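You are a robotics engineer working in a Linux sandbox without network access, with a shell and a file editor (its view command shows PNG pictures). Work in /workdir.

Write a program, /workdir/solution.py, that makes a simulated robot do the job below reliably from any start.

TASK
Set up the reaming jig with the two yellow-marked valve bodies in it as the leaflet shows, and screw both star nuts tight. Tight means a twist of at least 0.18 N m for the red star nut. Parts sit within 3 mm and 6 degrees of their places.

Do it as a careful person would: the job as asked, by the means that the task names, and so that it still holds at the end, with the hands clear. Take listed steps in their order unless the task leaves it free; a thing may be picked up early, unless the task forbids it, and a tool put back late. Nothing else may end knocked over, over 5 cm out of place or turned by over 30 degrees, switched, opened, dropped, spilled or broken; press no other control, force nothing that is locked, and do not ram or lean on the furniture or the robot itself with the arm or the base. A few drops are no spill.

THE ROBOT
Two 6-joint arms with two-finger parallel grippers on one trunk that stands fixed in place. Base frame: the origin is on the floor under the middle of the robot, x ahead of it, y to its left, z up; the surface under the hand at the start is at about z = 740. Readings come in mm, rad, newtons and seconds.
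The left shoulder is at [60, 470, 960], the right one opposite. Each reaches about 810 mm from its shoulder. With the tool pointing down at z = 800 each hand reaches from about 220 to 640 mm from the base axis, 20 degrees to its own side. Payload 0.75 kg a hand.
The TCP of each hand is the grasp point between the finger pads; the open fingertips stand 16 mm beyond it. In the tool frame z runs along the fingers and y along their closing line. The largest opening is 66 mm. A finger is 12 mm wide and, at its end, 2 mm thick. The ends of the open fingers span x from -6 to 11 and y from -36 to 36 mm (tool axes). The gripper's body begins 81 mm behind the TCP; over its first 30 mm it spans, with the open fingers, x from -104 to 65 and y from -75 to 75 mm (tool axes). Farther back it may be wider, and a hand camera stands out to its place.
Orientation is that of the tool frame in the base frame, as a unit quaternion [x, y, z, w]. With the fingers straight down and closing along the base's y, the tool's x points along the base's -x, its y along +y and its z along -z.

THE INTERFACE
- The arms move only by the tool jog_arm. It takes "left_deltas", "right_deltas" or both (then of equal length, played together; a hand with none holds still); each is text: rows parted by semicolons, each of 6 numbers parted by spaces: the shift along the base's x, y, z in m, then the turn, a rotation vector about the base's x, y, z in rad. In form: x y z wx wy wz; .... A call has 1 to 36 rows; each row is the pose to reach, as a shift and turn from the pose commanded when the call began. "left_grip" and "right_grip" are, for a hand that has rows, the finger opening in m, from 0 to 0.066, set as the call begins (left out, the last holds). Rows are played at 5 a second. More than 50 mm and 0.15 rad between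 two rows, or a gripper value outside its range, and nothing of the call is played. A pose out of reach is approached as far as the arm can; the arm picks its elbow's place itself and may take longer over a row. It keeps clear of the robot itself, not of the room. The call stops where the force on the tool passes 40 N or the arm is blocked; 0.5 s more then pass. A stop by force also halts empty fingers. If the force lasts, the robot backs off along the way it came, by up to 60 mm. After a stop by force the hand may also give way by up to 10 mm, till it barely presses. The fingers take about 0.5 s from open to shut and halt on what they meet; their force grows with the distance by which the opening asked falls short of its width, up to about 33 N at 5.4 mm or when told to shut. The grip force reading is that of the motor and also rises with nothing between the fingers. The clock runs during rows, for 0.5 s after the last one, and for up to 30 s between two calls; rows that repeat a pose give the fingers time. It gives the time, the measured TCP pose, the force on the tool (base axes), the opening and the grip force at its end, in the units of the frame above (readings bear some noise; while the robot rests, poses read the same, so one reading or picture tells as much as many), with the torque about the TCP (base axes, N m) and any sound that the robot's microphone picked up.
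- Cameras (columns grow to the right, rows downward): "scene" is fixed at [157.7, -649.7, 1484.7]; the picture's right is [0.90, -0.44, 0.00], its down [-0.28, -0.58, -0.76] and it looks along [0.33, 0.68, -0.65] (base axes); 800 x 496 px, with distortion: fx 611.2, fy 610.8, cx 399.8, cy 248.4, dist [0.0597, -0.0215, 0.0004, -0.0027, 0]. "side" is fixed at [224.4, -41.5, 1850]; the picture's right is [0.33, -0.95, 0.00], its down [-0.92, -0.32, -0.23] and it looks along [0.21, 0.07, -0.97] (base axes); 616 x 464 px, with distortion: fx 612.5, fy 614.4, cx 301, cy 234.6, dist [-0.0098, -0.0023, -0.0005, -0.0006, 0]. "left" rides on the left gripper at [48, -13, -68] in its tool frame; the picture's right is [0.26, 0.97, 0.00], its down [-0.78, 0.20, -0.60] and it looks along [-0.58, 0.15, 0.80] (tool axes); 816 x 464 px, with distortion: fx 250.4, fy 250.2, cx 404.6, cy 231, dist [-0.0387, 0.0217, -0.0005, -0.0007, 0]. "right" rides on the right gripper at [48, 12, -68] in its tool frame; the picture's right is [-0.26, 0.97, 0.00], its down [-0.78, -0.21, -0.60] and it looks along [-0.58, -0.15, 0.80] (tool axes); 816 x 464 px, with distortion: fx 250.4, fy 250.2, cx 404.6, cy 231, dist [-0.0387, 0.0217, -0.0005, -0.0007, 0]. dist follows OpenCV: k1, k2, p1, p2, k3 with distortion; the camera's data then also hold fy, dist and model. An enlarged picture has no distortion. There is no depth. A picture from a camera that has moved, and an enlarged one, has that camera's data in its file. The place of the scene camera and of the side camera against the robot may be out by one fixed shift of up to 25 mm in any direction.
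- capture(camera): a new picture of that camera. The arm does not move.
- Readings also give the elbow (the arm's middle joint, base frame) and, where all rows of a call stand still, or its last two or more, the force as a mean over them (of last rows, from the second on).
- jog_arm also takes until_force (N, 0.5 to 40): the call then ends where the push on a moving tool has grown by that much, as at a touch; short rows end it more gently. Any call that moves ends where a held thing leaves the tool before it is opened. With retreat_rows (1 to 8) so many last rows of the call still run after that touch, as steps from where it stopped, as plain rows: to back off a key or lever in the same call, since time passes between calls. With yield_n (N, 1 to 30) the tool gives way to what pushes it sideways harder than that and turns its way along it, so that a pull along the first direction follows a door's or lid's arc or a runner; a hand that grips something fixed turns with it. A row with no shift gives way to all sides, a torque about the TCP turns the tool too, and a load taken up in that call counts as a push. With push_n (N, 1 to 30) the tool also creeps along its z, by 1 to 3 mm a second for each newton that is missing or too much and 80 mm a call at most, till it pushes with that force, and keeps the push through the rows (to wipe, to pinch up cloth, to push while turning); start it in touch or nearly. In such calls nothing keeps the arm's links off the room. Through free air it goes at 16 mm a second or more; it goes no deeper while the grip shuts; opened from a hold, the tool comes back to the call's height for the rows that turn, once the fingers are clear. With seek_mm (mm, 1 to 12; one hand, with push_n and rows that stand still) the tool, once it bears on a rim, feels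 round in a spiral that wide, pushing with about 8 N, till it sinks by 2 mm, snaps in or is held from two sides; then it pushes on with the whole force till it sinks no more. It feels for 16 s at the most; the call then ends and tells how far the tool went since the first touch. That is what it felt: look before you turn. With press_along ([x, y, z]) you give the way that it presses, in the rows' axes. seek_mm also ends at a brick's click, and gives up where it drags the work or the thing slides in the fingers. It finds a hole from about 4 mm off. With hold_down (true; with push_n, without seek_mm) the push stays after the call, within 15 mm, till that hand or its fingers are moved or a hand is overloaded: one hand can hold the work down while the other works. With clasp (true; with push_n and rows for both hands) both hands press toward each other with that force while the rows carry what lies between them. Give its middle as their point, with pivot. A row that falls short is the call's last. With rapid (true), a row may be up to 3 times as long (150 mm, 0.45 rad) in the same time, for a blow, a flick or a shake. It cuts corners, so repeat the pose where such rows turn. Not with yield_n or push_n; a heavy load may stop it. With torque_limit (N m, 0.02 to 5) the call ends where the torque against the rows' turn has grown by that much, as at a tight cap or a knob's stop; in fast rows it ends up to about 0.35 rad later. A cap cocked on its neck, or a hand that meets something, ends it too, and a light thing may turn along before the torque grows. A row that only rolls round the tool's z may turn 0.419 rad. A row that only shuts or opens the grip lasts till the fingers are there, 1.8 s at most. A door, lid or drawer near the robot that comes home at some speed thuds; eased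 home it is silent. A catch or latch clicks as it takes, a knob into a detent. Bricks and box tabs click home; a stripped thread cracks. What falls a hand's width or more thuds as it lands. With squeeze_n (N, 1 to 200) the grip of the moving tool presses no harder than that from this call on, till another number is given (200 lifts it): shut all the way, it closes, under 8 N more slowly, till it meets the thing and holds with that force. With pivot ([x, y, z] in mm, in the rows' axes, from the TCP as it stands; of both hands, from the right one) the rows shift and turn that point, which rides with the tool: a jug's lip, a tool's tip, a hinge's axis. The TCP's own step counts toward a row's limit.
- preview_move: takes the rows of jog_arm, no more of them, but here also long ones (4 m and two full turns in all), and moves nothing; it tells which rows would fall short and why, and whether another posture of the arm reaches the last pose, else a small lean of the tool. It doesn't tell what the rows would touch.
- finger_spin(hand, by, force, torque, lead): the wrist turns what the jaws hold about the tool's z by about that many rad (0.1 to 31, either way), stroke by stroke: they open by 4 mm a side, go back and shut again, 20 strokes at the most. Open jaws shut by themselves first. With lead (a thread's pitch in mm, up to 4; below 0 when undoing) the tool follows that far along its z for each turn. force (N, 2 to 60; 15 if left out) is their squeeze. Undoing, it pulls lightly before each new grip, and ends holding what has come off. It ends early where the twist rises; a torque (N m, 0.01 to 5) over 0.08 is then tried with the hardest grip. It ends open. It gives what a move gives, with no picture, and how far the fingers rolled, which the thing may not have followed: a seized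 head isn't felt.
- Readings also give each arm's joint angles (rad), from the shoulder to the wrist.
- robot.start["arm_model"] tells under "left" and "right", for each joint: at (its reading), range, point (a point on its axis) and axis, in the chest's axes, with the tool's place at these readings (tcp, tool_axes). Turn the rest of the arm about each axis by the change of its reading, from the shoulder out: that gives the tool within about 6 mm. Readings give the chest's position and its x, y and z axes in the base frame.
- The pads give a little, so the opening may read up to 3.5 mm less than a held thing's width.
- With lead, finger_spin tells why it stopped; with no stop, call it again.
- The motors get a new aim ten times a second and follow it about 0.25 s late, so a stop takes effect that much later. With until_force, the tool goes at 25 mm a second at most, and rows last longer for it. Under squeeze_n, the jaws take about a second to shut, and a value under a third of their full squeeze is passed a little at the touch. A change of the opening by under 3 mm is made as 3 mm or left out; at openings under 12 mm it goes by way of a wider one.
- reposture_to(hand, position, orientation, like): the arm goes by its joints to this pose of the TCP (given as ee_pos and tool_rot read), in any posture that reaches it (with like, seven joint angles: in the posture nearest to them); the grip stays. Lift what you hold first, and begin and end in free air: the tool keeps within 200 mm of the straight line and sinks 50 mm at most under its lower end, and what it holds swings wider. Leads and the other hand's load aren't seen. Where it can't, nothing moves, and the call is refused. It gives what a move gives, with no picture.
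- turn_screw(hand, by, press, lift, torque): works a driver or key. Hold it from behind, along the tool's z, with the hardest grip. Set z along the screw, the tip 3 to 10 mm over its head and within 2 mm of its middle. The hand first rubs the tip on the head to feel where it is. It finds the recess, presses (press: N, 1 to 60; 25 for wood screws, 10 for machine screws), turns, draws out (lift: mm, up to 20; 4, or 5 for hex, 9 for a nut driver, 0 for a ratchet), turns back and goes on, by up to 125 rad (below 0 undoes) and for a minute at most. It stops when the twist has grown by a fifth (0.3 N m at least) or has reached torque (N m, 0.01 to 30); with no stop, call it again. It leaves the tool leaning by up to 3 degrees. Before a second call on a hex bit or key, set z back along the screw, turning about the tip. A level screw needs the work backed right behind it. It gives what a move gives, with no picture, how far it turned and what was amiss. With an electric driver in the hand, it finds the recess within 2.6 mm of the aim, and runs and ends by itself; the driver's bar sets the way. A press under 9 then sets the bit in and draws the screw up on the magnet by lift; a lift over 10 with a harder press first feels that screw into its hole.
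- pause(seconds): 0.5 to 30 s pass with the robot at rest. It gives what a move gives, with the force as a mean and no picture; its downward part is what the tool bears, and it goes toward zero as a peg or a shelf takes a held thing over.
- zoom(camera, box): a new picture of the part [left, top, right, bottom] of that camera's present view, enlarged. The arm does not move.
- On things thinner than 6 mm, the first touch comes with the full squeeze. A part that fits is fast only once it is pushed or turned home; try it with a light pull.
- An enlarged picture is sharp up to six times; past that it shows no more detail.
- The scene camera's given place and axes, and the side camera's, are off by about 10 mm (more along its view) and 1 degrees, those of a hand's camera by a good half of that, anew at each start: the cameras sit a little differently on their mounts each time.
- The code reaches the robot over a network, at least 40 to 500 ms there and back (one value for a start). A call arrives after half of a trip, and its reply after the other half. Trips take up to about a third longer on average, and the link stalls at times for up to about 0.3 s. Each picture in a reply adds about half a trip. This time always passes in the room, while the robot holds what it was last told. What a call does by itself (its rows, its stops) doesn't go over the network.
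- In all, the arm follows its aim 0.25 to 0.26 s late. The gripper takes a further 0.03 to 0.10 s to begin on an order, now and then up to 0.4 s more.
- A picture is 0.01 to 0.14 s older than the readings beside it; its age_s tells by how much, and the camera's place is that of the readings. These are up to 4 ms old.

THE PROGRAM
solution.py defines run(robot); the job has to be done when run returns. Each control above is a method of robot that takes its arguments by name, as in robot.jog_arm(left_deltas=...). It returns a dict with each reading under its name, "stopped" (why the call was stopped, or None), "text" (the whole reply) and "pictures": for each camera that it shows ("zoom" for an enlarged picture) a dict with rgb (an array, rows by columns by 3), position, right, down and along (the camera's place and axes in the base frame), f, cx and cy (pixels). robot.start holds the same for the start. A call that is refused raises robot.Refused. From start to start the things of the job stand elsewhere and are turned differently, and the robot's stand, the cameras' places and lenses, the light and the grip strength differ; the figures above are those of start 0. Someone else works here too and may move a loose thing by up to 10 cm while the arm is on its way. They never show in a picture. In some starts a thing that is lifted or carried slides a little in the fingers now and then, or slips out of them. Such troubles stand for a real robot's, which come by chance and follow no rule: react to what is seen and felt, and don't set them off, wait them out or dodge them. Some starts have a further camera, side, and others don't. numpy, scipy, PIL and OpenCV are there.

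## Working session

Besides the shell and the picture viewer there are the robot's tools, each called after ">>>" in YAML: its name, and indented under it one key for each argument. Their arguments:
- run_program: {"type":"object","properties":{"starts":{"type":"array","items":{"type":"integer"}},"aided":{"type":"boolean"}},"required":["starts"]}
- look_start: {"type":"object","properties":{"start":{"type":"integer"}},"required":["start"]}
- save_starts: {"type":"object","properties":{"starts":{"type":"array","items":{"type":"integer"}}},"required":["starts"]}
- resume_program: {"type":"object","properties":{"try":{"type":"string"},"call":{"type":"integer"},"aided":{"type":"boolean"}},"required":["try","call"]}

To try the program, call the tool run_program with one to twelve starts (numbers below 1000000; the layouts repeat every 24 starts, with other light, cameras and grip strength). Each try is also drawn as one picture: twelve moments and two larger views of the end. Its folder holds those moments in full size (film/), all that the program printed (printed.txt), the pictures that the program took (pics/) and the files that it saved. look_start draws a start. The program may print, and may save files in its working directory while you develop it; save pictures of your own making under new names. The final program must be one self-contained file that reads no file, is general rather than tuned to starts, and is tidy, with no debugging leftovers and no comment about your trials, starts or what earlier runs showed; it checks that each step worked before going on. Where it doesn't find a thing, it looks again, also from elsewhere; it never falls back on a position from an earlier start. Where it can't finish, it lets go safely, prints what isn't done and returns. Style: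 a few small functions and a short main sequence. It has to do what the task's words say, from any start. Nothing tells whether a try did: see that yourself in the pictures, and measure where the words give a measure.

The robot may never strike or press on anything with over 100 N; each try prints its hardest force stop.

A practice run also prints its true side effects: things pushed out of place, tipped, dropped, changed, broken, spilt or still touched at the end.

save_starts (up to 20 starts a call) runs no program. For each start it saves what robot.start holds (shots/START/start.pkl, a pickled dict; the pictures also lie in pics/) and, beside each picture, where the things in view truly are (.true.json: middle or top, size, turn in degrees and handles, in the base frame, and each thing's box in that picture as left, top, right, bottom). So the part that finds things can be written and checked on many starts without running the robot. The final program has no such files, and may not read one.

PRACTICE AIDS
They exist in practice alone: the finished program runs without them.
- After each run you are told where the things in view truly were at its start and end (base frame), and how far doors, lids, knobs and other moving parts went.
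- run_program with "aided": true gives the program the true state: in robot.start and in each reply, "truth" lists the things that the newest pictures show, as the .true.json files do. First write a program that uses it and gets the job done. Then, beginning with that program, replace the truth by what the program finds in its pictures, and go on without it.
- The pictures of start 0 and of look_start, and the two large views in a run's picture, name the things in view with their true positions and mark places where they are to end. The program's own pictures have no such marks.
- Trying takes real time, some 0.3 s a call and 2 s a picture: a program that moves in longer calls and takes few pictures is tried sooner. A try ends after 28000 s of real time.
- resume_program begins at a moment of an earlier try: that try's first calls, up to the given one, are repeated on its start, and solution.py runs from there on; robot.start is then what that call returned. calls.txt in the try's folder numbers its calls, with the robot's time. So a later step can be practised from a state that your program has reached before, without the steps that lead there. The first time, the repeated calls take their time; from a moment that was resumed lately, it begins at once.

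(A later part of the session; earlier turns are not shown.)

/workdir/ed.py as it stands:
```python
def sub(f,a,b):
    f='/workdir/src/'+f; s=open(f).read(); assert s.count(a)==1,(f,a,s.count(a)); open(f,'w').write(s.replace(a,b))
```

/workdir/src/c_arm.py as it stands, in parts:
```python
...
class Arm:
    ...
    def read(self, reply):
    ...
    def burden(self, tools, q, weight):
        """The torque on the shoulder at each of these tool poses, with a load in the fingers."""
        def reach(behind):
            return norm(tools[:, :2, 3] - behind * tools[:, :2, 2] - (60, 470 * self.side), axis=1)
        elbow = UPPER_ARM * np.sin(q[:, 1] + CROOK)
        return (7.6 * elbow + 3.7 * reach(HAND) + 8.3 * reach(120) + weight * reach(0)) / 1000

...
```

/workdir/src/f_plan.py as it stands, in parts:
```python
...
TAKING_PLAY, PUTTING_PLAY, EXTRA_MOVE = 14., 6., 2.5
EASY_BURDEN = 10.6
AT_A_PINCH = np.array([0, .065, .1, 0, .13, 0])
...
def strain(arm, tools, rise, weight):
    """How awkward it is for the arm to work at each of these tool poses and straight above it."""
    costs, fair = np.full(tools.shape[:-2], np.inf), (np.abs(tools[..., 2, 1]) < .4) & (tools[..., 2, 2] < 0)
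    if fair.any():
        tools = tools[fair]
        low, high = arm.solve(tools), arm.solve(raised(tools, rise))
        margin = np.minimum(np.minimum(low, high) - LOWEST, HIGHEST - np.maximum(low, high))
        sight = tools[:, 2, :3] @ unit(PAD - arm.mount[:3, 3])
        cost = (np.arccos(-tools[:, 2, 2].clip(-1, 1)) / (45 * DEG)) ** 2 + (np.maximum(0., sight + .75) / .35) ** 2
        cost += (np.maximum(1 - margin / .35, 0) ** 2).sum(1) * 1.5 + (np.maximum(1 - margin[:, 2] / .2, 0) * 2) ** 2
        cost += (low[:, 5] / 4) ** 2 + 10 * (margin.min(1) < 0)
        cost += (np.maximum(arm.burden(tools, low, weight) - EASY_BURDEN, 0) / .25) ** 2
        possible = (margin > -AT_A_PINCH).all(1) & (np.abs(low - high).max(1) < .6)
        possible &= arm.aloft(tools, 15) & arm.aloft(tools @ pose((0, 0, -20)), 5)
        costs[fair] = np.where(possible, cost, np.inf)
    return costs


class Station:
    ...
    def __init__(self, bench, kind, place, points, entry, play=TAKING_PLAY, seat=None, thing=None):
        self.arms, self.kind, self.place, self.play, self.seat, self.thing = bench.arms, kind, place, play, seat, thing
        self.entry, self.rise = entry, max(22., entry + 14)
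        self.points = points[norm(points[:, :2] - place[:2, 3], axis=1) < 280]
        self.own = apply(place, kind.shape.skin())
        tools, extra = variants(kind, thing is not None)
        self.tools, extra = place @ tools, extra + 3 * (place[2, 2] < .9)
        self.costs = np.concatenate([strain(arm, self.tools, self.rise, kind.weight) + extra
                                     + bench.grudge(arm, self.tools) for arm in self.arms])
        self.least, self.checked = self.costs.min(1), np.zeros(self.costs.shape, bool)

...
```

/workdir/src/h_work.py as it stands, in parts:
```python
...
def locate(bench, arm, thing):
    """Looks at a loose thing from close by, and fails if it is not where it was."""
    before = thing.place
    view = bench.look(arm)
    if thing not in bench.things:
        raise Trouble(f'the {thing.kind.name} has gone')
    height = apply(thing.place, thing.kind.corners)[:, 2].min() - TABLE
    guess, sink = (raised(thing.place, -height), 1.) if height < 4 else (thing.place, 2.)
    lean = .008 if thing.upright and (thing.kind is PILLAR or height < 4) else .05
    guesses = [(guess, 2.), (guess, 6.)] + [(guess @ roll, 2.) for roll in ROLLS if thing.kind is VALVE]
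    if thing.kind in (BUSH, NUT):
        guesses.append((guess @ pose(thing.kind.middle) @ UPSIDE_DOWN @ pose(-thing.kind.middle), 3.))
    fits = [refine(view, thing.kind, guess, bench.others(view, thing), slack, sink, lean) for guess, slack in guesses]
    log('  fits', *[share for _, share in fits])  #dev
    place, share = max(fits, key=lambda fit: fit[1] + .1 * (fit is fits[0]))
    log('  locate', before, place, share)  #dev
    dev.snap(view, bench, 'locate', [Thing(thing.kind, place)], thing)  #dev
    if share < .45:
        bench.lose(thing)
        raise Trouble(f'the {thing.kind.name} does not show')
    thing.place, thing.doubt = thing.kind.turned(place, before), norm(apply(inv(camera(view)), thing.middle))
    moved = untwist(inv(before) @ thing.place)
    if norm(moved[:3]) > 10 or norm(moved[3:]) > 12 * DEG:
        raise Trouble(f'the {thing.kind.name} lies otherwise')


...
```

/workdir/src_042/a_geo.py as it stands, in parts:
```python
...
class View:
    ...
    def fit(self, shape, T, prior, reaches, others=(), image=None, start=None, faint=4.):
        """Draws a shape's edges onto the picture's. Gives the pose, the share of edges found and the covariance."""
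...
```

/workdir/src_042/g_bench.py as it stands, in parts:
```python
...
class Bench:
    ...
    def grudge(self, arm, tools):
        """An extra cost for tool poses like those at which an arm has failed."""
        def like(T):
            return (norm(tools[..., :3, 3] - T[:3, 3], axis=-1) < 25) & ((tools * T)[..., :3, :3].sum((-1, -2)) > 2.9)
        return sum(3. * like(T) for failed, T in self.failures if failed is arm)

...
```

```bash
cd /workdir; python - <<'E'
from ed import sub
sub('f_plan.py','''        self.costs = np.concatenate([strain(arm, self.tools, self.rise, kind.weight) + extra
                                     + bench.grudge(arm, self.tools) for arm in self.arms])''','''        lifted = kind.weight * (seat is None)
        self.costs = np.concatenate([strain(arm, self.tools, self.rise, lifted) + extra + bench.grudge(arm, self.tools)
                                     for arm in self.arms])''')
sub('f_plan.py','''"""How awkward it is for the arm to work at each of these tool poses and straight above it."""''','''"""How awkward it is for the arm to work at each of these tool poses, and to lift a weight straight up."""''')
sub('h_work.py','''    place, share = max(fits, key=lambda fit: fit[1] + .1 * (fit is fits[0]))
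''','''    unlikely = .15 * (thing.kind not in bench.upset)
    place, share = max(fits, key=lambda fit: fit[1] + .1 * (fit is fits[0]) - unlikely * (fit[0][2, 2] < -.5))
''')
E
(EB=99 OMP_NUM_THREADS=1 python t56.py > o_before.txt 2>&1; OMP_NUM_THREADS=1 python t56.py > o_after.txt 2>&1) & 
sleep 560; sort -n o_before.txt; echo; sort -n o_after.txt
```

```text
0 20s n19 valv(697,-290)>(367,-12)r c4.2 t23/23 tq10.69/9.20 q3 0.97; valv(614,-49)r c3.8 t33/30 tq10.99/10.28 q3 0.87; brid(330,120)l c0.5 t16/16 tq8.23/10.70 q3 1.83
1 17s n20 valv(489,-197)r c2.0 t30/30 tq8.90/10.61 q3 1.34
2 47s n26 valv(640,37)>(347,272)l c6.9 t45/45 tq11.06/6.45 q3 0.80; brid(406,-26)l c1.8 t23/23 tq10.63/11.21 q3 1.22
3 49s n20 valv(463,-187)r c3.8 t30/30 tq10.08/10.90 q3 0.81; valv(698,-148)>(401,-250)r c5.3 t37/37 tq11.04/8.45 q3 0.92; brid(318,33)r c1.2 t23/23 tq10.20/11.35 q3 1.41
4 39s n21 valv(597,-187)r c2.7 t23/23 tq10.36/10.66 q3 0.85; valv(723,-404)r c2.4 t30/30 tq10.63/10.02 q3 0.86; brid(381,-159)r c1.2 t23/23 tq9.44/11.12 q3 1.36
5 55s n22 brid(386,-116)r c1.4 t30/30 tq8.45/10.97 q3 1.82
6 16s n22 brid(398,29)l c1.2 t23/23 tq9.84/11.27 q3 1.52
7 17s n22 valv(740,-275)r c2.7 t37/37 tq11.04/9.71 q3 0.88
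8 19s n23 valv(652,29)>(401,240)l c9.8 t39/37 tq11.34/8.25 q3 0.72; valv(739,-209)>(457,-137)r c13.2 t51/50 tq10.96/9.29 q3 0.84; valv(457,-137)l c3.6 t45/45 tq11.20/9.64 q3 0.86; brid(381,15)l c1.7 t30/30 tq9.67/11.35 q3 1.63
9 25s n19 valv(623,-79)r c3.4 t30/30 tq10.90/9.23 q3 0.78; brid(302,-37)l c1.4 t23/23 tq9.92/11.32 q3 1.54
10 34s n19 brid(305,-89)r c1.0 t24/23 tq9.80/11.23 q3 1.20
11 16s n18 brid(291,-146)r c0.9 t23/23 tq8.77/11.14 q3 1.56
12 40s n22 brid(312,-125)r c0.6 t17/16 tq9.02/10.61 q3 1.44
13 23s n25 valv(622,-11)>(327,107)r c10.5 t41/41 tq11.25/10.47 q3 0.71; brid(373,20)>(350,-200)r c5.0 t8/8 tq10.89/7.42 q3 1.06; brid(350,-200)r c1.9 t37/37 tq9.00/11.49 q3 1.46
14 26s n21 valv(639,-72)>(381,29)r c6.0 t41/41 tq10.89/9.18 q3 0.89; brid(439,288)l c0.9 t23/23 tq8.57/10.92 q3 1.67
15 23s n21 valv(634,-170)r c1.4 t16/16 tq10.78/10.22 q3 0.87; brid(383,-112)r c1.2 t23/23 tq9.78/11.42 q3 1.29
16 19s n21 valv(352,-157)l c1.8 t30/30 tq10.96/9.35 q3 0.94; brid(311,97)l c0.1 t0/0 tq8.61/10.73 q3 1.79
17 14s n19 valv(623,-241)r c2.6 t30/30 tq10.44/11.00 q3 0.92; brid(610,117)l c2.3 t30/30 tq11.77/9.94 q3 0.92
18 74s n22 brid(381,158)l c0.2 t1/0 tq8.62/10.82 q3 1.72
19 43s n19 valv(537,-260)r c1.7 t30/30 tq8.20/10.80 q3 1.86; brid(357,37)r c1.1 t23/23 tq10.44/11.63 q3 1.42
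20 23s n22 valv(663,89)>(397,432)l c5.5 t37/37 tq11.07/6.11 q3 0.87; valv(624,-18)>(372,-97)r c6.7 t41/41 tq11.26/7.80 q3 0.82; valv(372,-97)l c1.0 t16/16 tq10.77/9.65 q3 0.88; brid(384,147)l c0.1 t1/0 tq8.79/10.93 q3 1.73
21 47s n20 valv(631,-72)>(447,-277)r c5.6 t37/37 tq10.91/8.80 q3 0.86; brid(334,-89)r c1.4 t23/23 tq9.99/11.31 q3 1.18
22 31s n22 valv(371,-384)r c4.4 t50/50 tq7.25/11.21 q3 1.79; valv(651,-138)>(342,-297)r c6.2 t30/30 tq10.76/6.69 q3 0.89; brid(405,74)l c1.4 t23/23 tq9.38/11.15 q3 1.58
23 23s n19 valv(361,-292)r c4.0 t45/45 tq7.37/11.34 q3 1.82; valv(647,-70)r c5.7 t43/41 tq11.16/10.75 q3 0.75; brid(380,62)l c1.5 t23/23 tq9.26/11.26 q3 1.63

0 20s n19 valv(697,-290)>(367,-12)r c4.3 t23/23 tq10.69/9.20 q3 0.97; valv(614,-49)r c4.7 t43/41 tq10.79/10.05 q3 1.03; brid(330,120)l c0.5 t16/16 tq8.23/10.70 q3 1.83
1 17s n20 valv(489,-197)r c2.0 t30/30 tq8.90/10.61 q3 1.34
2 45s n26 valv(640,37)>(347,272)l c10.3 t45/45 tq11.06/6.45 q3 0.80; brid(406,-26)l c1.8 t23/23 tq10.63/11.21 q3 1.22
3 45s n20 valv(463,-187)r c3.8 t30/30 tq10.08/10.90 q3 0.81; valv(698,-148)>(297,-117)r c7.3 t45/45 tq10.84/8.05 q3 1.07; brid(318,33)r c1.2 t23/23 tq10.20/11.35 q3 1.41
4 35s n21 valv(597,-187)r c2.7 t23/23 tq10.36/10.66 q3 0.85; valv(723,-404)r c2.4 t30/30 tq10.63/10.02 q3 0.86; brid(381,-159)r c1.2 t23/23 tq9.44/11.12 q3 1.36
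5 57s n22 brid(386,-116)r c1.4 t30/30 tq8.45/10.97 q3 1.82
6 18s n22 brid(398,29)l c1.2 t23/23 tq9.84/11.27 q3 1.52
7 18s n22 valv(740,-275)r c4.4 t45/45 tq10.83/9.80 q3 1.05
8 19s n24 valv(652,29)>(397,247)l c14.1 t45/45 tq11.18/6.56 q3 0.88; valv(739,-209)>(438,-130)r c18.5 t51/50 tq10.96/8.36 q3 0.84; valv(438,-130)>(390,251)l c7.1 t45/45 tq10.77/8.56 q3 1.10; brid(381,15)l c1.7 t30/30 tq9.67/11.35 q3 1.63
9 24s n19 valv(623,-79)r c4.6 t37/37 tq10.71/9.33 q3 0.93; brid(302,-37)l c1.4 t23/23 tq9.92/11.32 q3 1.54
10 30s n19 brid(305,-89)r c1.0 t24/23 tq9.80/11.23 q3 1.20
11 17s n18 brid(291,-146)r c0.9 t23/23 tq8.77/11.14 q3 1.56
```

```bash
cd /workdir; pkill -f t56.py; python - <<'E'
from ed import sub
sub('f_plan.py','EASY_BURDEN = 10.6','EASY_BURDEN = 10.9')
sub('f_plan.py','EASY_BURDEN, 0) / .25)','EASY_BURDEN, 0) / .2)')
E
OMP_NUM_THREADS=1 python t56.py 8 13 17 20 23 2 | sort -n; cp dev_solution.py solution.py
```

```text
2 46s n26 valv(640,37)>(347,272)l c7.6 t45/45 tq11.06/6.45 q3 0.80; brid(406,-26)l c1.8 t23/23 tq10.63/11.21 q3 1.22
8 18s n23 valv(652,29)>(397,247)l c10.7 t45/45 tq11.18/6.56 q3 0.88; valv(739,-209)>(457,-137)r c14.5 t51/50 tq10.96/9.29 q3 0.84; valv(457,-137)l c4.8 t45/45 tq11.01/9.24 q3 1.00; brid(381,15)l c1.7 t30/30 tq9.67/11.35 q3 1.63
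13 24s n25 valv(622,-11)>(327,107)r c13.6 t41/41 tq11.25/10.47 q3 0.71; brid(373,20)>(350,-200)r c5.0 t8/8 tq10.89/7.42 q3 1.06; brid(350,-200)r c1.9 t37/37 tq9.00/11.49 q3 1.46
17 15s n20 brid(610,117)>(390,260)l c14.6 t41/41 tq11.43/7.01 q3 1.16; valv(623,-241)r c2.6 t30/30 tq10.44/11.00 q3 0.92; brid(390,260)l c0.1 t0/0 tq7.51/10.82 q3 2.03
20 22s n22 valv(663,89)>(397,432)l c6.1 t41/41 tq10.95/6.19 q3 0.97; valv(624,-18)>(380,-101)r c7.8 t41/41 tq11.07/8.78 q3 0.95; brid(384,147)l c0.1 t1/0 tq8.79/10.93 q3 1.73
23 21s n19 valv(361,-292)r c4.0 t45/45 tq7.37/11.34 q3 1.82; valv(647,-70)r c6.9 t51/50 tq11.07/10.62 q3 0.84; brid(380,62)l c1.5 t23/23 tq9.26/11.26 q3 1.63
```

```bash
cd /workdir; cp src/c_arm.py /tmp/c_arm_burden.py; python - <<'E'
from ed import sub
sub('f_plan.py','EASY_BURDEN = 10.9\n','')
sub('f_plan.py','''        cost += (np.maximum(arm.burden(tools, low, weight) - EASY_BURDEN, 0) / .2) ** 2
''','''        # Stretched out, the shoulder is too weak to lift a heavy thing.
        cost += (weight > 1) * (np.maximum(.3 - margin[:, 2], 0) / .04) ** 2
''')
E
OMP_NUM_THREADS=1 python t56.py 8 13 17 20 23 2 9 3 | sort -n
```

```text
2 57s n25 valv(640,37)>(347,272)l c10.9 t43/41 tq11.07/6.82 q3 0.79; brid(406,-26)l c1.8 t23/23 tq10.63/11.21 q3 1.22
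3 61s n20 valv(463,-187)r c3.9 t23/23 tq9.61/11.00 q3 1.09; valv(698,-148)>(401,-250)r c5.3 t37/37 tq11.04/8.45 q3 0.92; brid(318,33)r c1.2 t23/23 tq10.20/11.35 q3 1.41
8 21s n23 valv(652,29)>(401,240)l c11.9 t45/45 tq11.26/8.02 q3 0.83; valv(739,-209)>(457,-137)r c13.2 t51/50 tq10.96/9.29 q3 0.84; valv(457,-137)l c3.6 t45/45 tq11.20/9.64 q3 0.86; brid(381,15)l c1.7 t30/30 tq9.67/11.35 q3 1.63
9 35s n19 valv(623,-79)r c4.4 t32/30 tq10.81/9.48 q3 0.86; brid(302,-37)l c1.4 t23/23 tq9.92/11.32 q3 1.54
13 25s n25 valv(622,-11)>(327,107)r c13.5 t43/41 tq11.11/10.47 q3 0.84; brid(373,20)>(350,-200)r c5.0 t8/8 tq10.89/7.42 q3 1.06; brid(350,-200)r c1.9 t37/37 tq9.00/11.49 q3 1.46
17 15s n19 valv(623,-241)r c2.6 t30/30 tq10.44/11.00 q3 0.92; brid(610,117)l c2.3 t30/30 tq11.77/9.94 q3 0.92
20 30s n22 valv(663,89)>(397,432)l c5.5 t37/37 tq11.07/6.11 q3 0.87; valv(624,-18)>(372,-97)r c6.8 t45/45 tq11.16/7.80 q3 0.90; valv(372,-97)l c1.0 t16/16 tq10.77/9.65 q3 0.88; brid(384,147)l c0.1 t1/0 tq8.79/10.93 q3 1.73
23 29s n19 valv(361,-292)r c4.0 t45/45 tq7.37/11.34 q3 1.82; valv(647,-70)r c6.2 t51/50 tq11.07/10.62 q3 0.84; brid(380,62)l c1.5 t23/23 tq9.26/11.26 q3 1.63
```

```bash
cd /workdir; cp src_042/c_arm.py src/c_arm.py; diff -r src_042 src -x __pycache__; python build.py; python -c "import ast;ast.parse(open('final.py').read())"; cp dev_solution.py solution.py; cat solution.py
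```

```text
diff -r -x __pycache__ src_042/f_plan.py src/f_plan.py
62,63c62,63
< def strain(arm, tools, rise):
<     """How awkward it is for the arm to work at each of these tool poses and straight above it."""
---
> def strain(arm, tools, rise, weight):
>     """How awkward it is for the arm to work at each of these tool poses, and to lift a weight straight up."""
72a73,74
>         # Stretched out, the shoulder is too weak to lift a heavy thing.
>         cost += (weight > 1) * (np.maximum(.3 - margin[:, 2], 0) / .04) ** 2
92c94,95
<         self.costs = np.concatenate([strain(arm, self.tools, self.rise) + extra + bench.grudge(arm, self.tools)
---
>         lifted = kind.weight * (seat is None)
>         self.costs = np.concatenate([strain(arm, self.tools, self.rise, lifted) + extra + bench.grudge(arm, self.tools)
diff -r -x __pycache__ src_042/h_work.py src/h_work.py
27c27,28
<     place, share = max(fits, key=lambda fit: fit[1] + .1 * (fit is fits[0]))
---
>     unlikely = .15 * (thing.kind not in bench.upset)
>     place, share = max(fits, key=lambda fit: fit[1] + .1 * (fit is fits[0]) - unlikely * (fit[0][2, 2] < -.5))
344c345
<     costs = strain(arm, tools, 28) + bench.grudge(arm, tools) + 10 * np.array(ranks)
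---
>     costs = strain(arm, tools, 28, kind.weight) + bench.grudge(arm, tools) + 10 * np.array(ranks)
2004 lines
import sys; sys.path[:0]=['/workdir','/workdir/src']
from devrun import *
def run(robot):
    robot,bench=begin(robot)
    try:
        if bench is None: bench=Bench(robot)
        else: bench.survey=lambda:None
        try: job(bench); log('NOTE DONE')
        except Trouble as e: log('NOTE FAILED',e)
        withdraw(bench); log('NOTE end')
    except End: log('NOTE LIMIT')
    except Exception: log(traceback.format_exc()[-700:])
```

>>> run_program:
  starts: [300,301,302,303,304,305,306,307,308,310,311,344]

```text
start 300: the program ran to its end; ended at 1665 s after 811 calls; force stops 0; side effects: none; picture: runs/045_start300/film.png
truly, at the start (base frame, mm): black vee block middle [541.0, 152.0, 753.0], turned -152.0 degrees; black vee block middle [461.0, 307.0, 753.0], turned -168.0 degrees; black vee block middle [381.0, 345.0, 753.0], turned -151.0 degrees; black vee block middle [307.0, 166.0, 753.0], turned -17.0 degrees; black vee block middle [326.0, 236.0, 753.0], turned 164.0 degrees; black vee block middle [548.0, 230.0, 753.0], turned -129.0 degrees; blue bridge plate middle [308.0, -114.0, 746.0], turned 93.0 degrees; yellow-marked valve body middle [599.0, -201.0, 765.0], turned -45.0 degrees; guide pillar middle [461.0, 209.0, 789.0], turned -117.0 degrees; knurled guide bush middle [395.0, 66.0, 751.0], turned 49.0 degrees; thick brass washer middle [501.0, -370.0, 744.0], turned -51.0 degrees; yellow-marked valve body middle [377.0, -347.0, 765.0], turned 8.0 degrees; guide pillar middle [438.0, 164.0, 789.0], turned -117.0 degrees; knurled guide bush middle [505.0, -459.0, 751.0], turned 35.0 degrees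; thick brass washer middle [373.0, -97.0, 744.0], turned 123.0 degrees; red star nut middle [404.0, -436.0, 750.0], turned 117.0 degrees
truly, at the end (base frame, mm): black vee block middle [443.0, 0.0, 766.0], turned -90.0 degrees; black vee block middle [470.0, -73.0, 766.0], turned -180.0 degrees; black vee block middle [443.0, -100.0, 766.0], turned 90.0 degrees; black vee block middle [470.0, 27.0, 766.0], turned 0.0 degrees; black vee block middle [470.0, -27.0, 766.0], turned 0.0 degrees; black vee block middle [470.0, -127.0, 766.0], turned 0.0 degrees; blue bridge plate middle [471.0, -49.0, 829.0], turned -90.0 degrees; yellow-marked valve body middle [459.0, -100.0, 798.0], turned -90.0 degrees; guide pillar middle [470.0, -182.0, 791.0], turned -97.0 degrees; knurled guide bush middle [471.0, 0.0, 836.0], turned -3.0 degrees; thick brass washer middle [471.0, 52.0, 839.0], turned -96.0 degrees; yellow-marked valve body middle [458.0, 0.0, 798.0], turned -90.0 degrees; guide pillar middle [470.0, 82.0, 791.0], turned -165.0 degrees; knurled guide bush middle [471.0, -99.0, 835.0], turned 75.0 degrees; thick brass washer middle [470.0, -152.0, 839.0], turned 139.0 degrees; red star nut middle [470.0, 52.0, 853.0], turned 5.0 degrees

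start 301: the program ran to its end; ended at 1923 s after 947 calls; force stops 0; side effects: none; picture: runs/045_start301/film.png
truly, at the start (base frame, mm): black vee block middle [392.0, 370.0, 753.0], turned -5.0 degrees; black vee block middle [560.0, 236.0, 753.0], turned -100.0 degrees; black vee block middle [530.0, 466.0, 753.0], turned 92.0 degrees; black vee block middle [395.0, 235.0, 753.0], turned 46.0 degrees; black vee block middle [611.0, 107.0, 753.0], turned 173.0 degrees; black vee block middle [545.0, 348.0, 753.0], turned 102.0 degrees; blue bridge plate middle [376.0, 17.0, 746.0], turned -116.0 degrees; yellow-marked valve body middle [615.0, -10.0, 765.0], turned -141.0 degrees; guide pillar middle [647.0, 295.0, 789.0], turned -103.0 degrees; knurled guide bush middle [492.0, -240.0, 751.0], turned 73.0 degrees; thick brass washer middle [655.0, -344.0, 744.0], turned 129.0 degrees; yellow-marked valve body middle [476.0, -441.0, 765.0], turned 82.0 degrees; guide pillar middle [636.0, 246.0, 789.0], turned -103.0 degrees; knurled guide bush middle [447.0, -324.0, 751.0], turned 11.0 degrees; thick brass washer middle [433.0, -158.0, 744.0], turned -155.0 degrees; red star nut middle [401.0, -383.0, 750.0], turned -13.0 degrees
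truly, at the end (base frame, mm): black vee block middle [520.0, -77.0, 766.0], turned 180.0 degrees; black vee block middle [520.0, 23.0, 766.0], turned 0.0 degrees; black vee block middle [521.0, -23.0, 766.0], turned 180.0 degrees; black vee block middle [493.0, -49.0, 766.0], turned -90.0 degrees; black vee block middle [493.0, 50.0, 766.0], turned -90.0 degrees; black vee block middle [520.0, 77.0, 766.0], turned 180.0 degrees; blue bridge plate middle [521.0, 0.0, 829.0], turned -90.0 degrees; yellow-marked valve body middle [508.0, 50.0, 798.0], turned -90.0 degrees; guide pillar middle [520.0, -132.0, 791.0], turned -157.0 degrees; knurled guide bush middle [521.0, -49.0, 835.0], turned 45.0 degrees; thick brass washer middle [520.0, -102.0, 839.0], turned 159.0 degrees; yellow-marked valve body middle [509.0, -50.0, 798.0], turned -90.0 degrees; guide pillar middle [520.0, 132.0, 792.0], turned -141.0 degrees; knurled guide bush middle [521.0, 51.0, 836.0], turned 133.0 degrees; thick brass washer middle [521.0, 102.0, 839.0], turned -148.0 degrees; red star nut middle [520.0, -102.0, 853.0], turned 42.0 degrees

start 302: the program ran to its end; ended at 2061 s after 908 calls; force stops 0; side effects: none; picture: runs/045_start302/film.png
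truly, at the start (base frame, mm): black vee block middle [635.0, 326.0, 753.0], turned 20.0 degrees; black vee block middle [459.0, 503.0, 753.0], turned 121.0 degrees; black vee block middle [536.0, 379.0, 753.0], turned -115.0 degrees; black vee block middle [436.0, 99.0, 753.0], turned 85.0 degrees; black vee block middle [693.0, 449.0, 753.0], turned -35.0 degrees; black vee block middle [512.0, 482.0, 753.0], turned -36.0 degrees; blue bridge plate middle [444.0, 296.0, 746.0], turned 83.0 degrees; yellow-marked valve body middle [630.0, -61.0, 765.0], turned -122.0 degrees; guide pillar middle [610.0, 445.0, 789.0], turned -90.0 degrees; knurled guide bush middle [707.0, 248.0, 751.0], turned -5.0 degrees; thick brass washer middle [403.0, -24.0, 744.0], turned -11.0 degrees; yellow-marked valve body middle [454.0, -173.0, 765.0], turned -35.0 degrees; guide pillar middle [610.0, 395.0, 789.0], turned -90.0 degrees; knurled guide bush middle [368.0, -267.0, 751.0], turned 74.0 degrees; thick brass washer middle [388.0, 106.0, 744.0], turned 26.0 degrees; red star nut middle [458.0, -287.0, 750.0], turned 87.0 degrees
truly, at the end (base frame, mm): black vee block middle [543.0, 200.0, 766.0], turned 90.0 degrees; black vee block middle [570.0, 127.0, 766.0], turned 180.0 degrees; black vee block middle [570.0, 227.0, 766.0], turned 0.0 degrees; black vee block middle [570.0, 73.0, 766.0], turned 0.0 degrees; black vee block middle [570.0, 173.0, 766.0], turned 180.0 degrees; black vee block middle [543.0, 100.0, 766.0], turned 90.0 degrees; blue bridge plate middle [570.0, 150.0, 829.0], turned -90.0 degrees; yellow-marked valve body middle [558.0, 200.0, 798.0], turned -90.0 degrees; guide pillar middle [570.0, 18.0, 792.0], turned -21.0 degrees; knurled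 guide bush middle [570.0, 200.0, 835.0], turned 70.0 degrees; thick brass washer middle [569.0, 252.0, 839.0], turned -4.0 degrees; yellow-marked valve body middle [558.0, 100.0, 798.0], turned -90.0 degrees; guide pillar middle [570.0, 282.0, 791.0], turned -169.0 degrees; knurled guide bush middle [570.0, 100.0, 836.0], turned -120.0 degrees; thick brass washer middle [569.0, 49.0, 839.0], turned -28.0 degrees; red star nut middle [570.0, 48.0, 853.0], turned 20.0 degrees

start 303: the program ran to its end; ended at 2153 s after 924 calls; force stops 0; side effects: none; picture: runs/045_start303/film.png
truly, at the start (base frame, mm): black vee block middle [612.0, -65.0, 753.0], turned 70.0 degrees; black vee block middle [547.0, 183.0, 753.0], turned 124.0 degrees; black vee block middle [559.0, 286.0, 753.0], turned 78.0 degrees; black vee block middle [312.0, 154.0, 753.0], turned -159.0 degrees; black vee block middle [616.0, 223.0, 753.0], turned 112.0 degrees; black vee block middle [593.0, 17.0, 753.0], turned -41.0 degrees; blue bridge plate middle [367.0, -105.0, 746.0], turned 112.0 degrees; yellow-marked valve body middle [432.0, -464.0, 765.0], turned 43.0 degrees; guide pillar middle [466.0, 296.0, 789.0], turned -70.0 degrees; knurled guide bush middle [458.0, -302.0, 751.0], turned -118.0 degrees; thick brass washer middle [608.0, -243.0, 744.0], turned 134.0 degrees; yellow-marked valve body middle [614.0, -173.0, 765.0], turned 165.0 degrees; guide pillar middle [483.0, 249.0, 789.0], turned -70.0 degrees; knurled guide bush middle [529.0, -264.0, 751.0], turned 3.0 degrees; thick brass washer middle [345.0, -319.0, 744.0], turned -140.0 degrees; red star nut middle [596.0, -388.0, 750.0], turned 90.0 degrees
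truly, at the end (base frame, mm): black vee block middle [493.0, 0.0, 766.0], turned 90.0 degrees; black vee block middle [520.0, -73.0, 766.0], turned 0.0 degrees; black vee block middle [520.0, -27.0, 766.0], turned -180.0 degrees; black vee block middle [493.0, -100.0, 766.0], turned -90.0 degrees; black vee block middle [520.0, 27.0, 766.0], turned -180.0 degrees; black vee block middle [520.0, -127.0, 766.0], turned 0.0 degrees; blue bridge plate middle [521.0, -49.0, 829.0], turned 90.0 degrees; yellow-marked valve body middle [508.0, 1.0, 798.0], turned -90.0 degrees; guide pillar middle [520.0, -182.0, 792.0], turned 170.0 degrees; knurled guide bush middle [521.0, -99.0, 835.0], turned 11.0 degrees; thick brass washer middle [521.0, -152.0, 839.0], turned 178.0 degrees; yellow-marked valve body middle [508.0, -100.0, 798.0], turned -90.0 degrees; guide pillar middle [520.0, 82.0, 792.0], turned -89.0 degrees; knurled guide bush middle [521.0, 1.0, 836.0], turned -77.0 degrees; thick brass washer middle [520.0, 52.0, 839.0], turned 83.0 degrees; red star nut middle [520.0, -152.0, 853.0], turned -60.0 degrees

start 304: the program ran to its end; ended at 1811 s after 828 calls; force stops 0; side effects: none; picture: runs/045_start304/film.png
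truly, at the start (base frame, mm): black vee block middle [376.0, 182.0, 753.0], turned -159.0 degrees; black vee block middle [488.0, 440.0, 753.0], turned -180.0 degrees; black vee block middle [334.0, 341.0, 753.0], turned -54.0 degrees; black vee block middle [583.0, 57.0, 753.0], turned 37.0 degrees; black vee block middle [379.0, 103.0, 753.0], turned -96.0 degrees; black vee block middle [445.0, 305.0, 753.0], turned 128.0 degrees; blue bridge plate middle [315.0, 127.0, 746.0], turned -93.0 degrees; yellow-marked valve body middle [561.0, -41.0, 765.0], turned -54.0 degrees; guide pillar middle [583.0, 363.0, 789.0], turned -79.0 degrees; knurled guide bush middle [464.0, -119.0, 751.0], turned -67.0 degrees; thick brass washer middle [505.0, -167.0, 744.0], turned -87.0 degrees; yellow-marked valve body middle [432.0, -219.0, 765.0], turned 88.0 degrees; guide pillar middle [593.0, 314.0, 789.0], turned -79.0 degrees; knurled guide bush middle [646.0, -189.0, 751.0], turned -20.0 degrees; thick brass washer middle [374.0, -292.0, 744.0], turned 179.0 degrees; red star nut middle [461.0, -292.0, 750.0], turned 100.0 degrees
truly, at the end (base frame, mm): black vee block middle [443.0, 50.0, 766.0], turned 90.0 degrees; black vee block middle [470.0, 23.0, 766.0], turned -180.0 degrees; black vee block middle [470.0, 123.0, 766.0], turned 0.0 degrees; black vee block middle [443.0, 150.0, 766.0], turned 90.0 degrees; black vee block middle [470.0, 177.0, 766.0], turned 0.0 degrees; black vee block middle [470.0, 77.0, 766.0], turned 0.0 degrees; blue bridge plate middle [470.0, 99.0, 829.0], turned -90.0 degrees; yellow-marked valve body middle [458.0, 50.0, 798.0], turned -90.0 degrees; guide pillar middle [470.0, -32.0, 792.0], turned -69.0 degrees; knurled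 guide bush middle [470.0, 149.0, 835.0], turned -53.0 degrees; thick brass washer middle [470.0, 202.0, 839.0], turned -48.0 degrees; yellow-marked valve body middle [458.0, 150.0, 798.0], turned -90.0 degrees; guide pillar middle [470.0, 232.0, 792.0], turned -159.0 degrees; knurled guide bush middle [470.0, 49.0, 836.0], turned 11.0 degrees; thick brass washer middle [469.0, -2.0, 839.0], turned 52.0 degrees; red star nut middle [470.0, 202.0, 853.0], turned -54.0 degrees

start 305: the program ran to its end; ended at 1864 s after 797 calls; force stops 0; side effects: none; picture: runs/045_start305/film.png
truly, at the start (base frame, mm): black vee block middle [387.0, 438.0, 753.0], turned -6.0 degrees; black vee block middle [352.0, 322.0, 753.0], turned 145.0 degrees; black vee block middle [360.0, 369.0, 753.0], turned -153.0 degrees; black vee block middle [289.0, 274.0, 753.0], turned -177.0 degrees; black vee block middle [619.0, 444.0, 753.0], turned 162.0 degrees; black vee block middle [285.0, 509.0, 753.0], turned 46.0 degrees; blue bridge plate middle [578.0, 113.0, 746.0], turned -87.0 degrees; yellow-marked valve body middle [414.0, -193.0, 765.0], turned 131.0 degrees; guide pillar middle [474.0, 361.0, 789.0], turned -70.0 degrees; knurled guide bush middle [272.0, -86.0, 751.0], turned 141.0 degrees; thick brass washer middle [329.0, -105.0, 744.0], turned -78.0 degrees; yellow-marked valve body middle [605.0, -258.0, 765.0], turned -9.0 degrees; guide pillar middle [491.0, 314.0, 789.0], turned -70.0 degrees; knurled guide bush middle [314.0, -361.0, 751.0], turned -148.0 degrees; thick brass washer middle [316.0, -209.0, 744.0], turned -126.0 degrees; red star nut middle [334.0, -272.0, 750.0], turned -104.0 degrees
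truly, at the end (base frame, mm): black vee block middle [470.0, 23.0, 766.0], turned 0.0 degrees; black vee block middle [470.0, 177.0, 766.0], turned -180.0 degrees; black vee block middle [470.0, 77.0, 766.0], turned 0.0 degrees; black vee block middle [470.0, 123.0, 766.0], turned 0.0 degrees; black vee block middle [443.0, 50.0, 766.0], turned 90.0 degrees; black vee block middle [443.0, 150.0, 766.0], turned -90.0 degrees; blue bridge plate middle [471.0, 99.0, 829.0], turned 90.0 degrees; yellow-marked valve body middle [458.0, 150.0, 798.0], turned -90.0 degrees; guide pillar middle [470.0, -32.0, 792.0], turned 15.0 degrees; knurled guide bush middle [471.0, 149.0, 836.0], turned -169.0 degrees; thick brass washer middle [471.0, 202.0, 839.0], turned -82.0 degrees; yellow-marked valve body middle [458.0, 50.0, 798.0], turned -90.0 degrees; guide pillar middle [470.0, 232.0, 792.0], turned -142.0 degrees; knurled guide bush middle [470.0, 49.0, 835.0], turned 83.0 degrees; thick brass washer middle [470.0, -2.0, 839.0], turned 156.0 degrees; red star nut middle [470.0, -2.0, 853.0], turned 139.0 degrees

start 306: the program ran to its end; ended at 1686 s after 825 calls; force stops 0; side effects: none; picture: runs/045_start306/film.png
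truly, at the start (base frame, mm): black vee block middle [503.0, 478.0, 753.0], turned -26.0 degrees; black vee block middle [364.0, 547.0, 753.0], turned 79.0 degrees; black vee block middle [309.0, 212.0, 753.0], turned 177.0 degrees; black vee block middle [441.0, 405.0, 753.0], turned 163.0 degrees; black vee block middle [572.0, 361.0, 753.0], turned -120.0 degrees; black vee block middle [515.0, 425.0, 753.0], turned -179.0 degrees; blue bridge plate middle [375.0, 161.0, 746.0], turned -91.0 degrees; yellow-marked valve body middle [563.0, -279.0, 765.0], turned -154.0 degrees; guide pillar middle [660.0, 455.0, 789.0], turned -69.0 degrees; knurled guide bush middle [448.0, -295.0, 751.0], turned -47.0 degrees; thick brass washer middle [588.0, 119.0, 744.0], turned -45.0 degrees; yellow-marked valve body middle [465.0, -106.0, 765.0], turned 147.0 degrees; guide pillar middle [679.0, 409.0, 789.0], turned -69.0 degrees; knurled guide bush middle [442.0, 27.0, 751.0], turned -1.0 degrees; thick brass washer middle [428.0, 110.0, 744.0], turned 175.0 degrees; red star nut middle [473.0, -29.0, 750.0], turned 94.0 degrees
truly, at the end (base frame, mm): black vee block middle [520.0, 228.0, 766.0], turned 0.0 degrees; black vee block middle [520.0, 174.0, 766.0], turned 180.0 degrees; black vee block middle [493.0, 200.0, 766.0], turned 90.0 degrees; black vee block middle [520.0, 127.0, 766.0], turned 0.0 degrees; black vee block middle [520.0, 73.0, 766.0], turned 180.0 degrees; black vee block middle [493.0, 100.0, 766.0], turned 90.0 degrees; blue bridge plate middle [521.0, 151.0, 829.0], turned -90.0 degrees; yellow-marked valve body middle [508.0, 200.0, 798.0], turned -90.0 degrees; guide pillar middle [520.0, 18.0, 792.0], turned -103.0 degrees; knurled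 guide bush middle [521.0, 100.0, 835.0], turned 17.0 degrees; thick brass washer middle [521.0, 49.0, 839.0], turned -90.0 degrees; yellow-marked valve body middle [508.0, 100.0, 798.0], turned -90.0 degrees; guide pillar middle [520.0, 282.0, 792.0], turned -118.0 degrees; knurled guide bush middle [521.0, 200.0, 836.0], turned -27.0 degrees; thick brass washer middle [521.0, 252.0, 839.0], turned 135.0 degrees; red star nut middle [520.0, 48.0, 853.0], turned -127.0 degrees

start 307: the program ran to its end; ended at 1603 s after 706 calls; force stops 0; side effects: none; picture: runs/045_start307/film.png
truly, at the start (base frame, mm): black vee block middle [287.0, 254.0, 753.0], turned 8.0 degrees; black vee block middle [499.0, 195.0, 753.0], turned -138.0 degrees; black vee block middle [374.0, 355.0, 753.0], turned -12.0 degrees; black vee block middle [596.0, 204.0, 753.0], turned -119.0 degrees; black vee block middle [424.0, 432.0, 753.0], turned -70.0 degrees; black vee block middle [405.0, 266.0, 753.0], turned -171.0 degrees; blue bridge plate middle [345.0, 18.0, 746.0], turned 89.0 degrees; yellow-marked valve body middle [563.0, 83.0, 765.0], turned -66.0 degrees; guide pillar middle [504.0, 310.0, 789.0], turned -62.0 degrees; knurled guide bush middle [372.0, -184.0, 751.0], turned -46.0 degrees; thick brass washer middle [365.0, -349.0, 744.0], turned 5.0 degrees; yellow-marked valve body middle [496.0, -296.0, 765.0], turned -56.0 degrees; guide pillar middle [528.0, 266.0, 789.0], turned -62.0 degrees; knurled guide bush middle [559.0, -109.0, 751.0], turned -78.0 degrees; thick brass washer middle [297.0, -373.0, 744.0], turned 49.0 degrees; red star nut middle [275.0, -36.0, 750.0], turned 36.0 degrees
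truly, at the end (base frame, mm): black vee block middle [470.0, 23.0, 766.0], turned -179.0 degrees; black vee block middle [443.0, 51.0, 766.0], turned 91.0 degrees; black vee block middle [470.0, -76.0, 766.0], turned 0.0 degrees; black vee block middle [471.0, -23.0, 766.0], turned 180.0 degrees; black vee block middle [443.0, -50.0, 766.0], turned -90.0 degrees; black vee block middle [470.0, 77.0, 766.0], turned -179.0 degrees; blue bridge plate middle [470.0, 1.0, 829.0], turned 90.0 degrees; yellow-marked valve body middle [459.0, -50.0, 798.0], turned -90.0 degrees; guide pillar middle [470.0, -132.0, 792.0], turned -59.0 degrees; knurled guide bush middle [471.0, 51.0, 836.0], turned 47.0 degrees; thick brass washer middle [470.0, -101.0, 839.0], turned 37.0 degrees; yellow-marked valve body middle [458.0, 51.0, 798.0], turned -89.0 degrees; guide pillar middle [470.0, 132.0, 792.0], turned -125.0 degrees; knurled guide bush middle [471.0, -49.0, 835.0], turned -76.0 degrees; thick brass washer middle [471.0, 102.0, 839.0], turned -84.0 degrees; red star nut middle [470.0, 102.0, 853.0], turned 62.0 degrees

start 308: the program ran to its end; ended at 1896 s after 968 calls; force stops 0; side effects: none; picture: runs/045_start308/film.png
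truly, at the start (base frame, mm): black vee block middle [632.0, 268.0, 753.0], turned 50.0 degrees; black vee block middle [296.0, 49.0, 753.0], turned -140.0 degrees; black vee block middle [329.0, 360.0, 753.0], turned 69.0 degrees; black vee block middle [448.0, 83.0, 753.0], turned 68.0 degrees; black vee block middle [663.0, 162.0, 753.0], turned -157.0 degrees; black vee block middle [479.0, 379.0, 753.0], turned 102.0 degrees; blue bridge plate middle [369.0, 159.0, 746.0], turned -84.0 degrees; yellow-marked valve body middle [613.0, -16.0, 765.0], turned 95.0 degrees; guide pillar middle [616.0, 469.0, 789.0], turned -94.0 degrees; knurled guide bush middle [548.0, -234.0, 751.0], turned 36.0 degrees; thick brass washer middle [463.0, -185.0, 744.0], turned -48.0 degrees; yellow-marked valve body middle [656.0, 91.0, 765.0], turned 99.0 degrees; guide pillar middle [613.0, 419.0, 789.0], turned -94.0 degrees; knurled guide bush middle [487.0, -46.0, 751.0], turned 4.0 degrees; thick brass washer middle [296.0, 171.0, 744.0], turned -177.0 degrees; red star nut middle [633.0, -122.0, 750.0], turned -84.0 degrees
truly, at the end (base frame, mm): black vee block middle [521.0, 227.0, 766.0], turned -180.0 degrees; black vee block middle [521.0, 127.0, 766.0], turned -180.0 degrees; black vee block middle [521.0, 73.0, 766.0], turned -180.0 degrees; black vee block middle [521.0, 173.0, 766.0], turned 0.0 degrees; black vee block middle [493.0, 200.0, 766.0], turned -90.0 degrees; black vee block middle [493.0, 101.0, 766.0], turned 90.0 degrees; blue bridge plate middle [521.0, 150.0, 829.0], turned -90.0 degrees; yellow-marked valve body middle [509.0, 199.0, 798.0], turned -90.0 degrees; guide pillar middle [520.0, 282.0, 792.0], turned -179.0 degrees; knurled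 guide bush middle [521.0, 100.0, 835.0], turned 91.0 degrees; thick brass washer middle [521.0, 252.0, 839.0], turned 7.0 degrees; yellow-marked valve body middle [509.0, 100.0, 798.0], turned -90.0 degrees; guide pillar middle [520.0, 18.0, 792.0], turned 105.0 degrees; knurled guide bush middle [521.0, 200.0, 836.0], turned 72.0 degrees; thick brass washer middle [520.0, 48.0, 839.0], turned 61.0 degrees; red star nut middle [520.0, 48.0, 853.0], turned 43.0 degrees

start 310: the program ran to its end; ended at 1991 s after 823 calls; force stops 0; side effects: none; picture: runs/045_start310/film.png
truly, at the start (base frame, mm): black vee block middle [346.0, 296.0, 753.0], turned 52.0 degrees; black vee block middle [309.0, 239.0, 753.0], turned -80.0 degrees; black vee block middle [430.0, 292.0, 753.0], turned 128.0 degrees; black vee block middle [304.0, 24.0, 753.0], turned -106.0 degrees; black vee block middle [495.0, 334.0, 753.0], turned -124.0 degrees; black vee block middle [463.0, 482.0, 753.0], turned 157.0 degrees; blue bridge plate middle [402.0, 69.0, 746.0], turned -92.0 degrees; yellow-marked valve body middle [653.0, -154.0, 765.0], turned 34.0 degrees; guide pillar middle [569.0, 297.0, 789.0], turned -55.0 degrees; knurled guide bush middle [672.0, -350.0, 751.0], turned 19.0 degrees; thick brass washer middle [531.0, -291.0, 744.0], turned 71.0 degrees; yellow-marked valve body middle [369.0, -402.0, 765.0], turned 15.0 degrees; guide pillar middle [598.0, 256.0, 789.0], turned -55.0 degrees; knurled guide bush middle [601.0, 61.0, 751.0], turned 68.0 degrees; thick brass washer middle [453.0, -299.0, 744.0], turned 52.0 degrees; red star nut middle [336.0, -121.0, 750.0], turned -118.0 degrees
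truly, at the end (base frame, mm): black vee block middle [520.0, 73.0, 766.0], turned -180.0 degrees; black vee block middle [520.0, 127.0, 766.0], turned -180.0 degrees; black vee block middle [520.0, 27.0, 766.0], turned 0.0 degrees; black vee block middle [493.0, 0.0, 766.0], turned -90.0 degrees; black vee block middle [493.0, 100.0, 766.0], turned -90.0 degrees; black vee block middle [520.0, -27.0, 766.0], turned 0.0 degrees; blue bridge plate middle [521.0, 50.0, 829.0], turned -90.0 degrees; yellow-marked valve body middle [508.0, 1.0, 798.0], turned -90.0 degrees; guide pillar middle [520.0, -82.0, 791.0], turned -90.0 degrees; knurled guide bush middle [521.0, 100.0, 836.0], turned 80.0 degrees; thick brass washer middle [520.0, 152.0, 839.0], turned 123.0 degrees; yellow-marked valve body middle [508.0, 100.0, 798.0], turned -90.0 degrees; guide pillar middle [520.0, 182.0, 792.0], turned -121.0 degrees; knurled guide bush middle [521.0, 0.0, 835.0], turned 69.0 degrees; thick brass washer middle [521.0, -52.0, 839.0], turned 15.0 degrees; red star nut middle [520.0, 152.0, 853.0], turned -102.0 degrees

start 311: the program ran to its end; ended at 1600 s after 756 calls; force stops 0; side effects: none; picture: runs/045_start311/film.png
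truly, at the start (base frame, mm): black vee block middle [427.0, 106.0, 753.0], turned -172.0 degrees; black vee block middle [498.0, 410.0, 753.0], turned -93.0 degrees; black vee block middle [530.0, 297.0, 753.0], turned 80.0 degrees; black vee block middle [432.0, -66.0, 753.0], turned 15.0 degrees; black vee block middle [485.0, 285.0, 753.0], turned 12.0 degrees; black vee block middle [399.0, 471.0, 753.0], turned -71.0 degrees; blue bridge plate middle [370.0, 50.0, 746.0], turned -89.0 degrees; yellow-marked valve body middle [635.0, -96.0, 765.0], turned -1.0 degrees; guide pillar middle [598.0, 239.0, 789.0], turned -64.0 degrees; knurled guide bush middle [311.0, -36.0, 751.0], turned 12.0 degrees; thick brass washer middle [392.0, 263.0, 744.0], turned 147.0 degrees; yellow-marked valve body middle [360.0, -296.0, 765.0], turned 127.0 degrees; guide pillar middle [621.0, 194.0, 789.0], turned -64.0 degrees; knurled guide bush middle [523.0, -413.0, 751.0], turned -117.0 degrees; thick brass washer middle [425.0, 35.0, 744.0], turned -166.0 degrees; red star nut middle [578.0, -344.0, 750.0], turned -16.0 degrees
truly, at the end (base frame, mm): black vee block middle [493.0, 100.0, 766.0], turned -90.0 degrees; black vee block middle [520.0, 127.0, 766.0], turned 0.0 degrees; black vee block middle [520.0, 73.0, 766.0], turned 180.0 degrees; black vee block middle [520.0, -27.0, 766.0], turned 0.0 degrees; black vee block middle [520.0, 27.0, 766.0], turned 0.0 degrees; black vee block middle [493.0, 1.0, 766.0], turned 90.0 degrees; blue bridge plate middle [521.0, 50.0, 829.0], turned -90.0 degrees; yellow-marked valve body middle [508.0, 0.0, 798.0], turned -90.0 degrees; guide pillar middle [520.0, -82.0, 792.0], turned -82.0 degrees; knurled guide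 bush middle [521.0, 100.0, 836.0], turned 34.0 degrees; thick brass washer middle [521.0, 152.0, 839.0], turned 74.0 degrees; yellow-marked valve body middle [508.0, 100.0, 798.0], turned -90.0 degrees; guide pillar middle [520.0, 182.0, 792.0], turned -96.0 degrees; knurled guide bush middle [521.0, 0.0, 835.0], turned -147.0 degrees; thick brass washer middle [521.0, -52.0, 839.0], turned -165.0 degrees; red star nut middle [520.0, 152.0, 853.0], turned 38.0 degrees

start 344: the program ran to its end; ended at 1893 s after 912 calls; force stops 0; side effects: none; picture: runs/045_start344/film.png
truly, at the start (base frame, mm): black vee block middle [459.0, 187.0, 753.0], turned -26.0 degrees; black vee block middle [624.0, 406.0, 753.0], turned -19.0 degrees; black vee block middle [461.0, 111.0, 753.0], turned 148.0 degrees; black vee block middle [491.0, 496.0, 753.0], turned -75.0 degrees; black vee block middle [651.0, 100.0, 753.0], turned -54.0 degrees; black vee block middle [672.0, 339.0, 753.0], turned 38.0 degrees; blue bridge plate middle [385.0, 36.0, 746.0], turned -93.0 degrees; yellow-marked valve body middle [657.0, 39.0, 765.0], turned 4.0 degrees; guide pillar middle [517.0, 354.0, 789.0], turned -120.0 degrees; knurled guide bush middle [612.0, -267.0, 751.0], turned 105.0 degrees; thick brass washer middle [597.0, -177.0, 744.0], turned -129.0 degrees; yellow-marked valve body middle [755.0, -189.0, 765.0], turned 95.0 degrees; guide pillar middle [491.0, 311.0, 789.0], turned -120.0 degrees; knurled guide bush middle [467.0, -264.0, 751.0], turned 31.0 degrees; thick brass washer middle [493.0, -186.0, 744.0], turned 51.0 degrees; red star nut middle [388.0, -263.0, 750.0], turned -106.0 degrees
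truly, at the end (base frame, mm): black vee block middle [570.0, 178.0, 766.0], turned 180.0 degrees; black vee block middle [570.0, 123.0, 766.0], turned 0.0 degrees; black vee block middle [543.0, 50.0, 766.0], turned -90.0 degrees; black vee block middle [570.0, 23.0, 766.0], turned 0.0 degrees; black vee block middle [543.0, 150.0, 766.0], turned -90.0 degrees; black vee block middle [570.0, 78.0, 766.0], turned 0.0 degrees; blue bridge plate middle [571.0, 101.0, 829.0], turned -90.0 degrees; yellow-marked valve body middle [558.0, 50.0, 798.0], turned -90.0 degrees; guide pillar middle [570.0, 233.0, 792.0], turned 166.0 degrees; knurled guide bush middle [571.0, 151.0, 836.0], turned 176.0 degrees; thick brass washer middle [570.0, -2.0, 839.0], turned -137.0 degrees; yellow-marked valve body middle [558.0, 150.0, 798.0], turned -90.0 degrees; guide pillar middle [570.0, -32.0, 792.0], turned -75.0 degrees; knurled guide bush middle [571.0, 51.0, 835.0], turned -81.0 degrees; thick brass washer middle [571.0, 202.0, 839.0], turned 88.0 degrees; red star nut middle [570.0, -2.0, 853.0], turned -99.0 degrees
```

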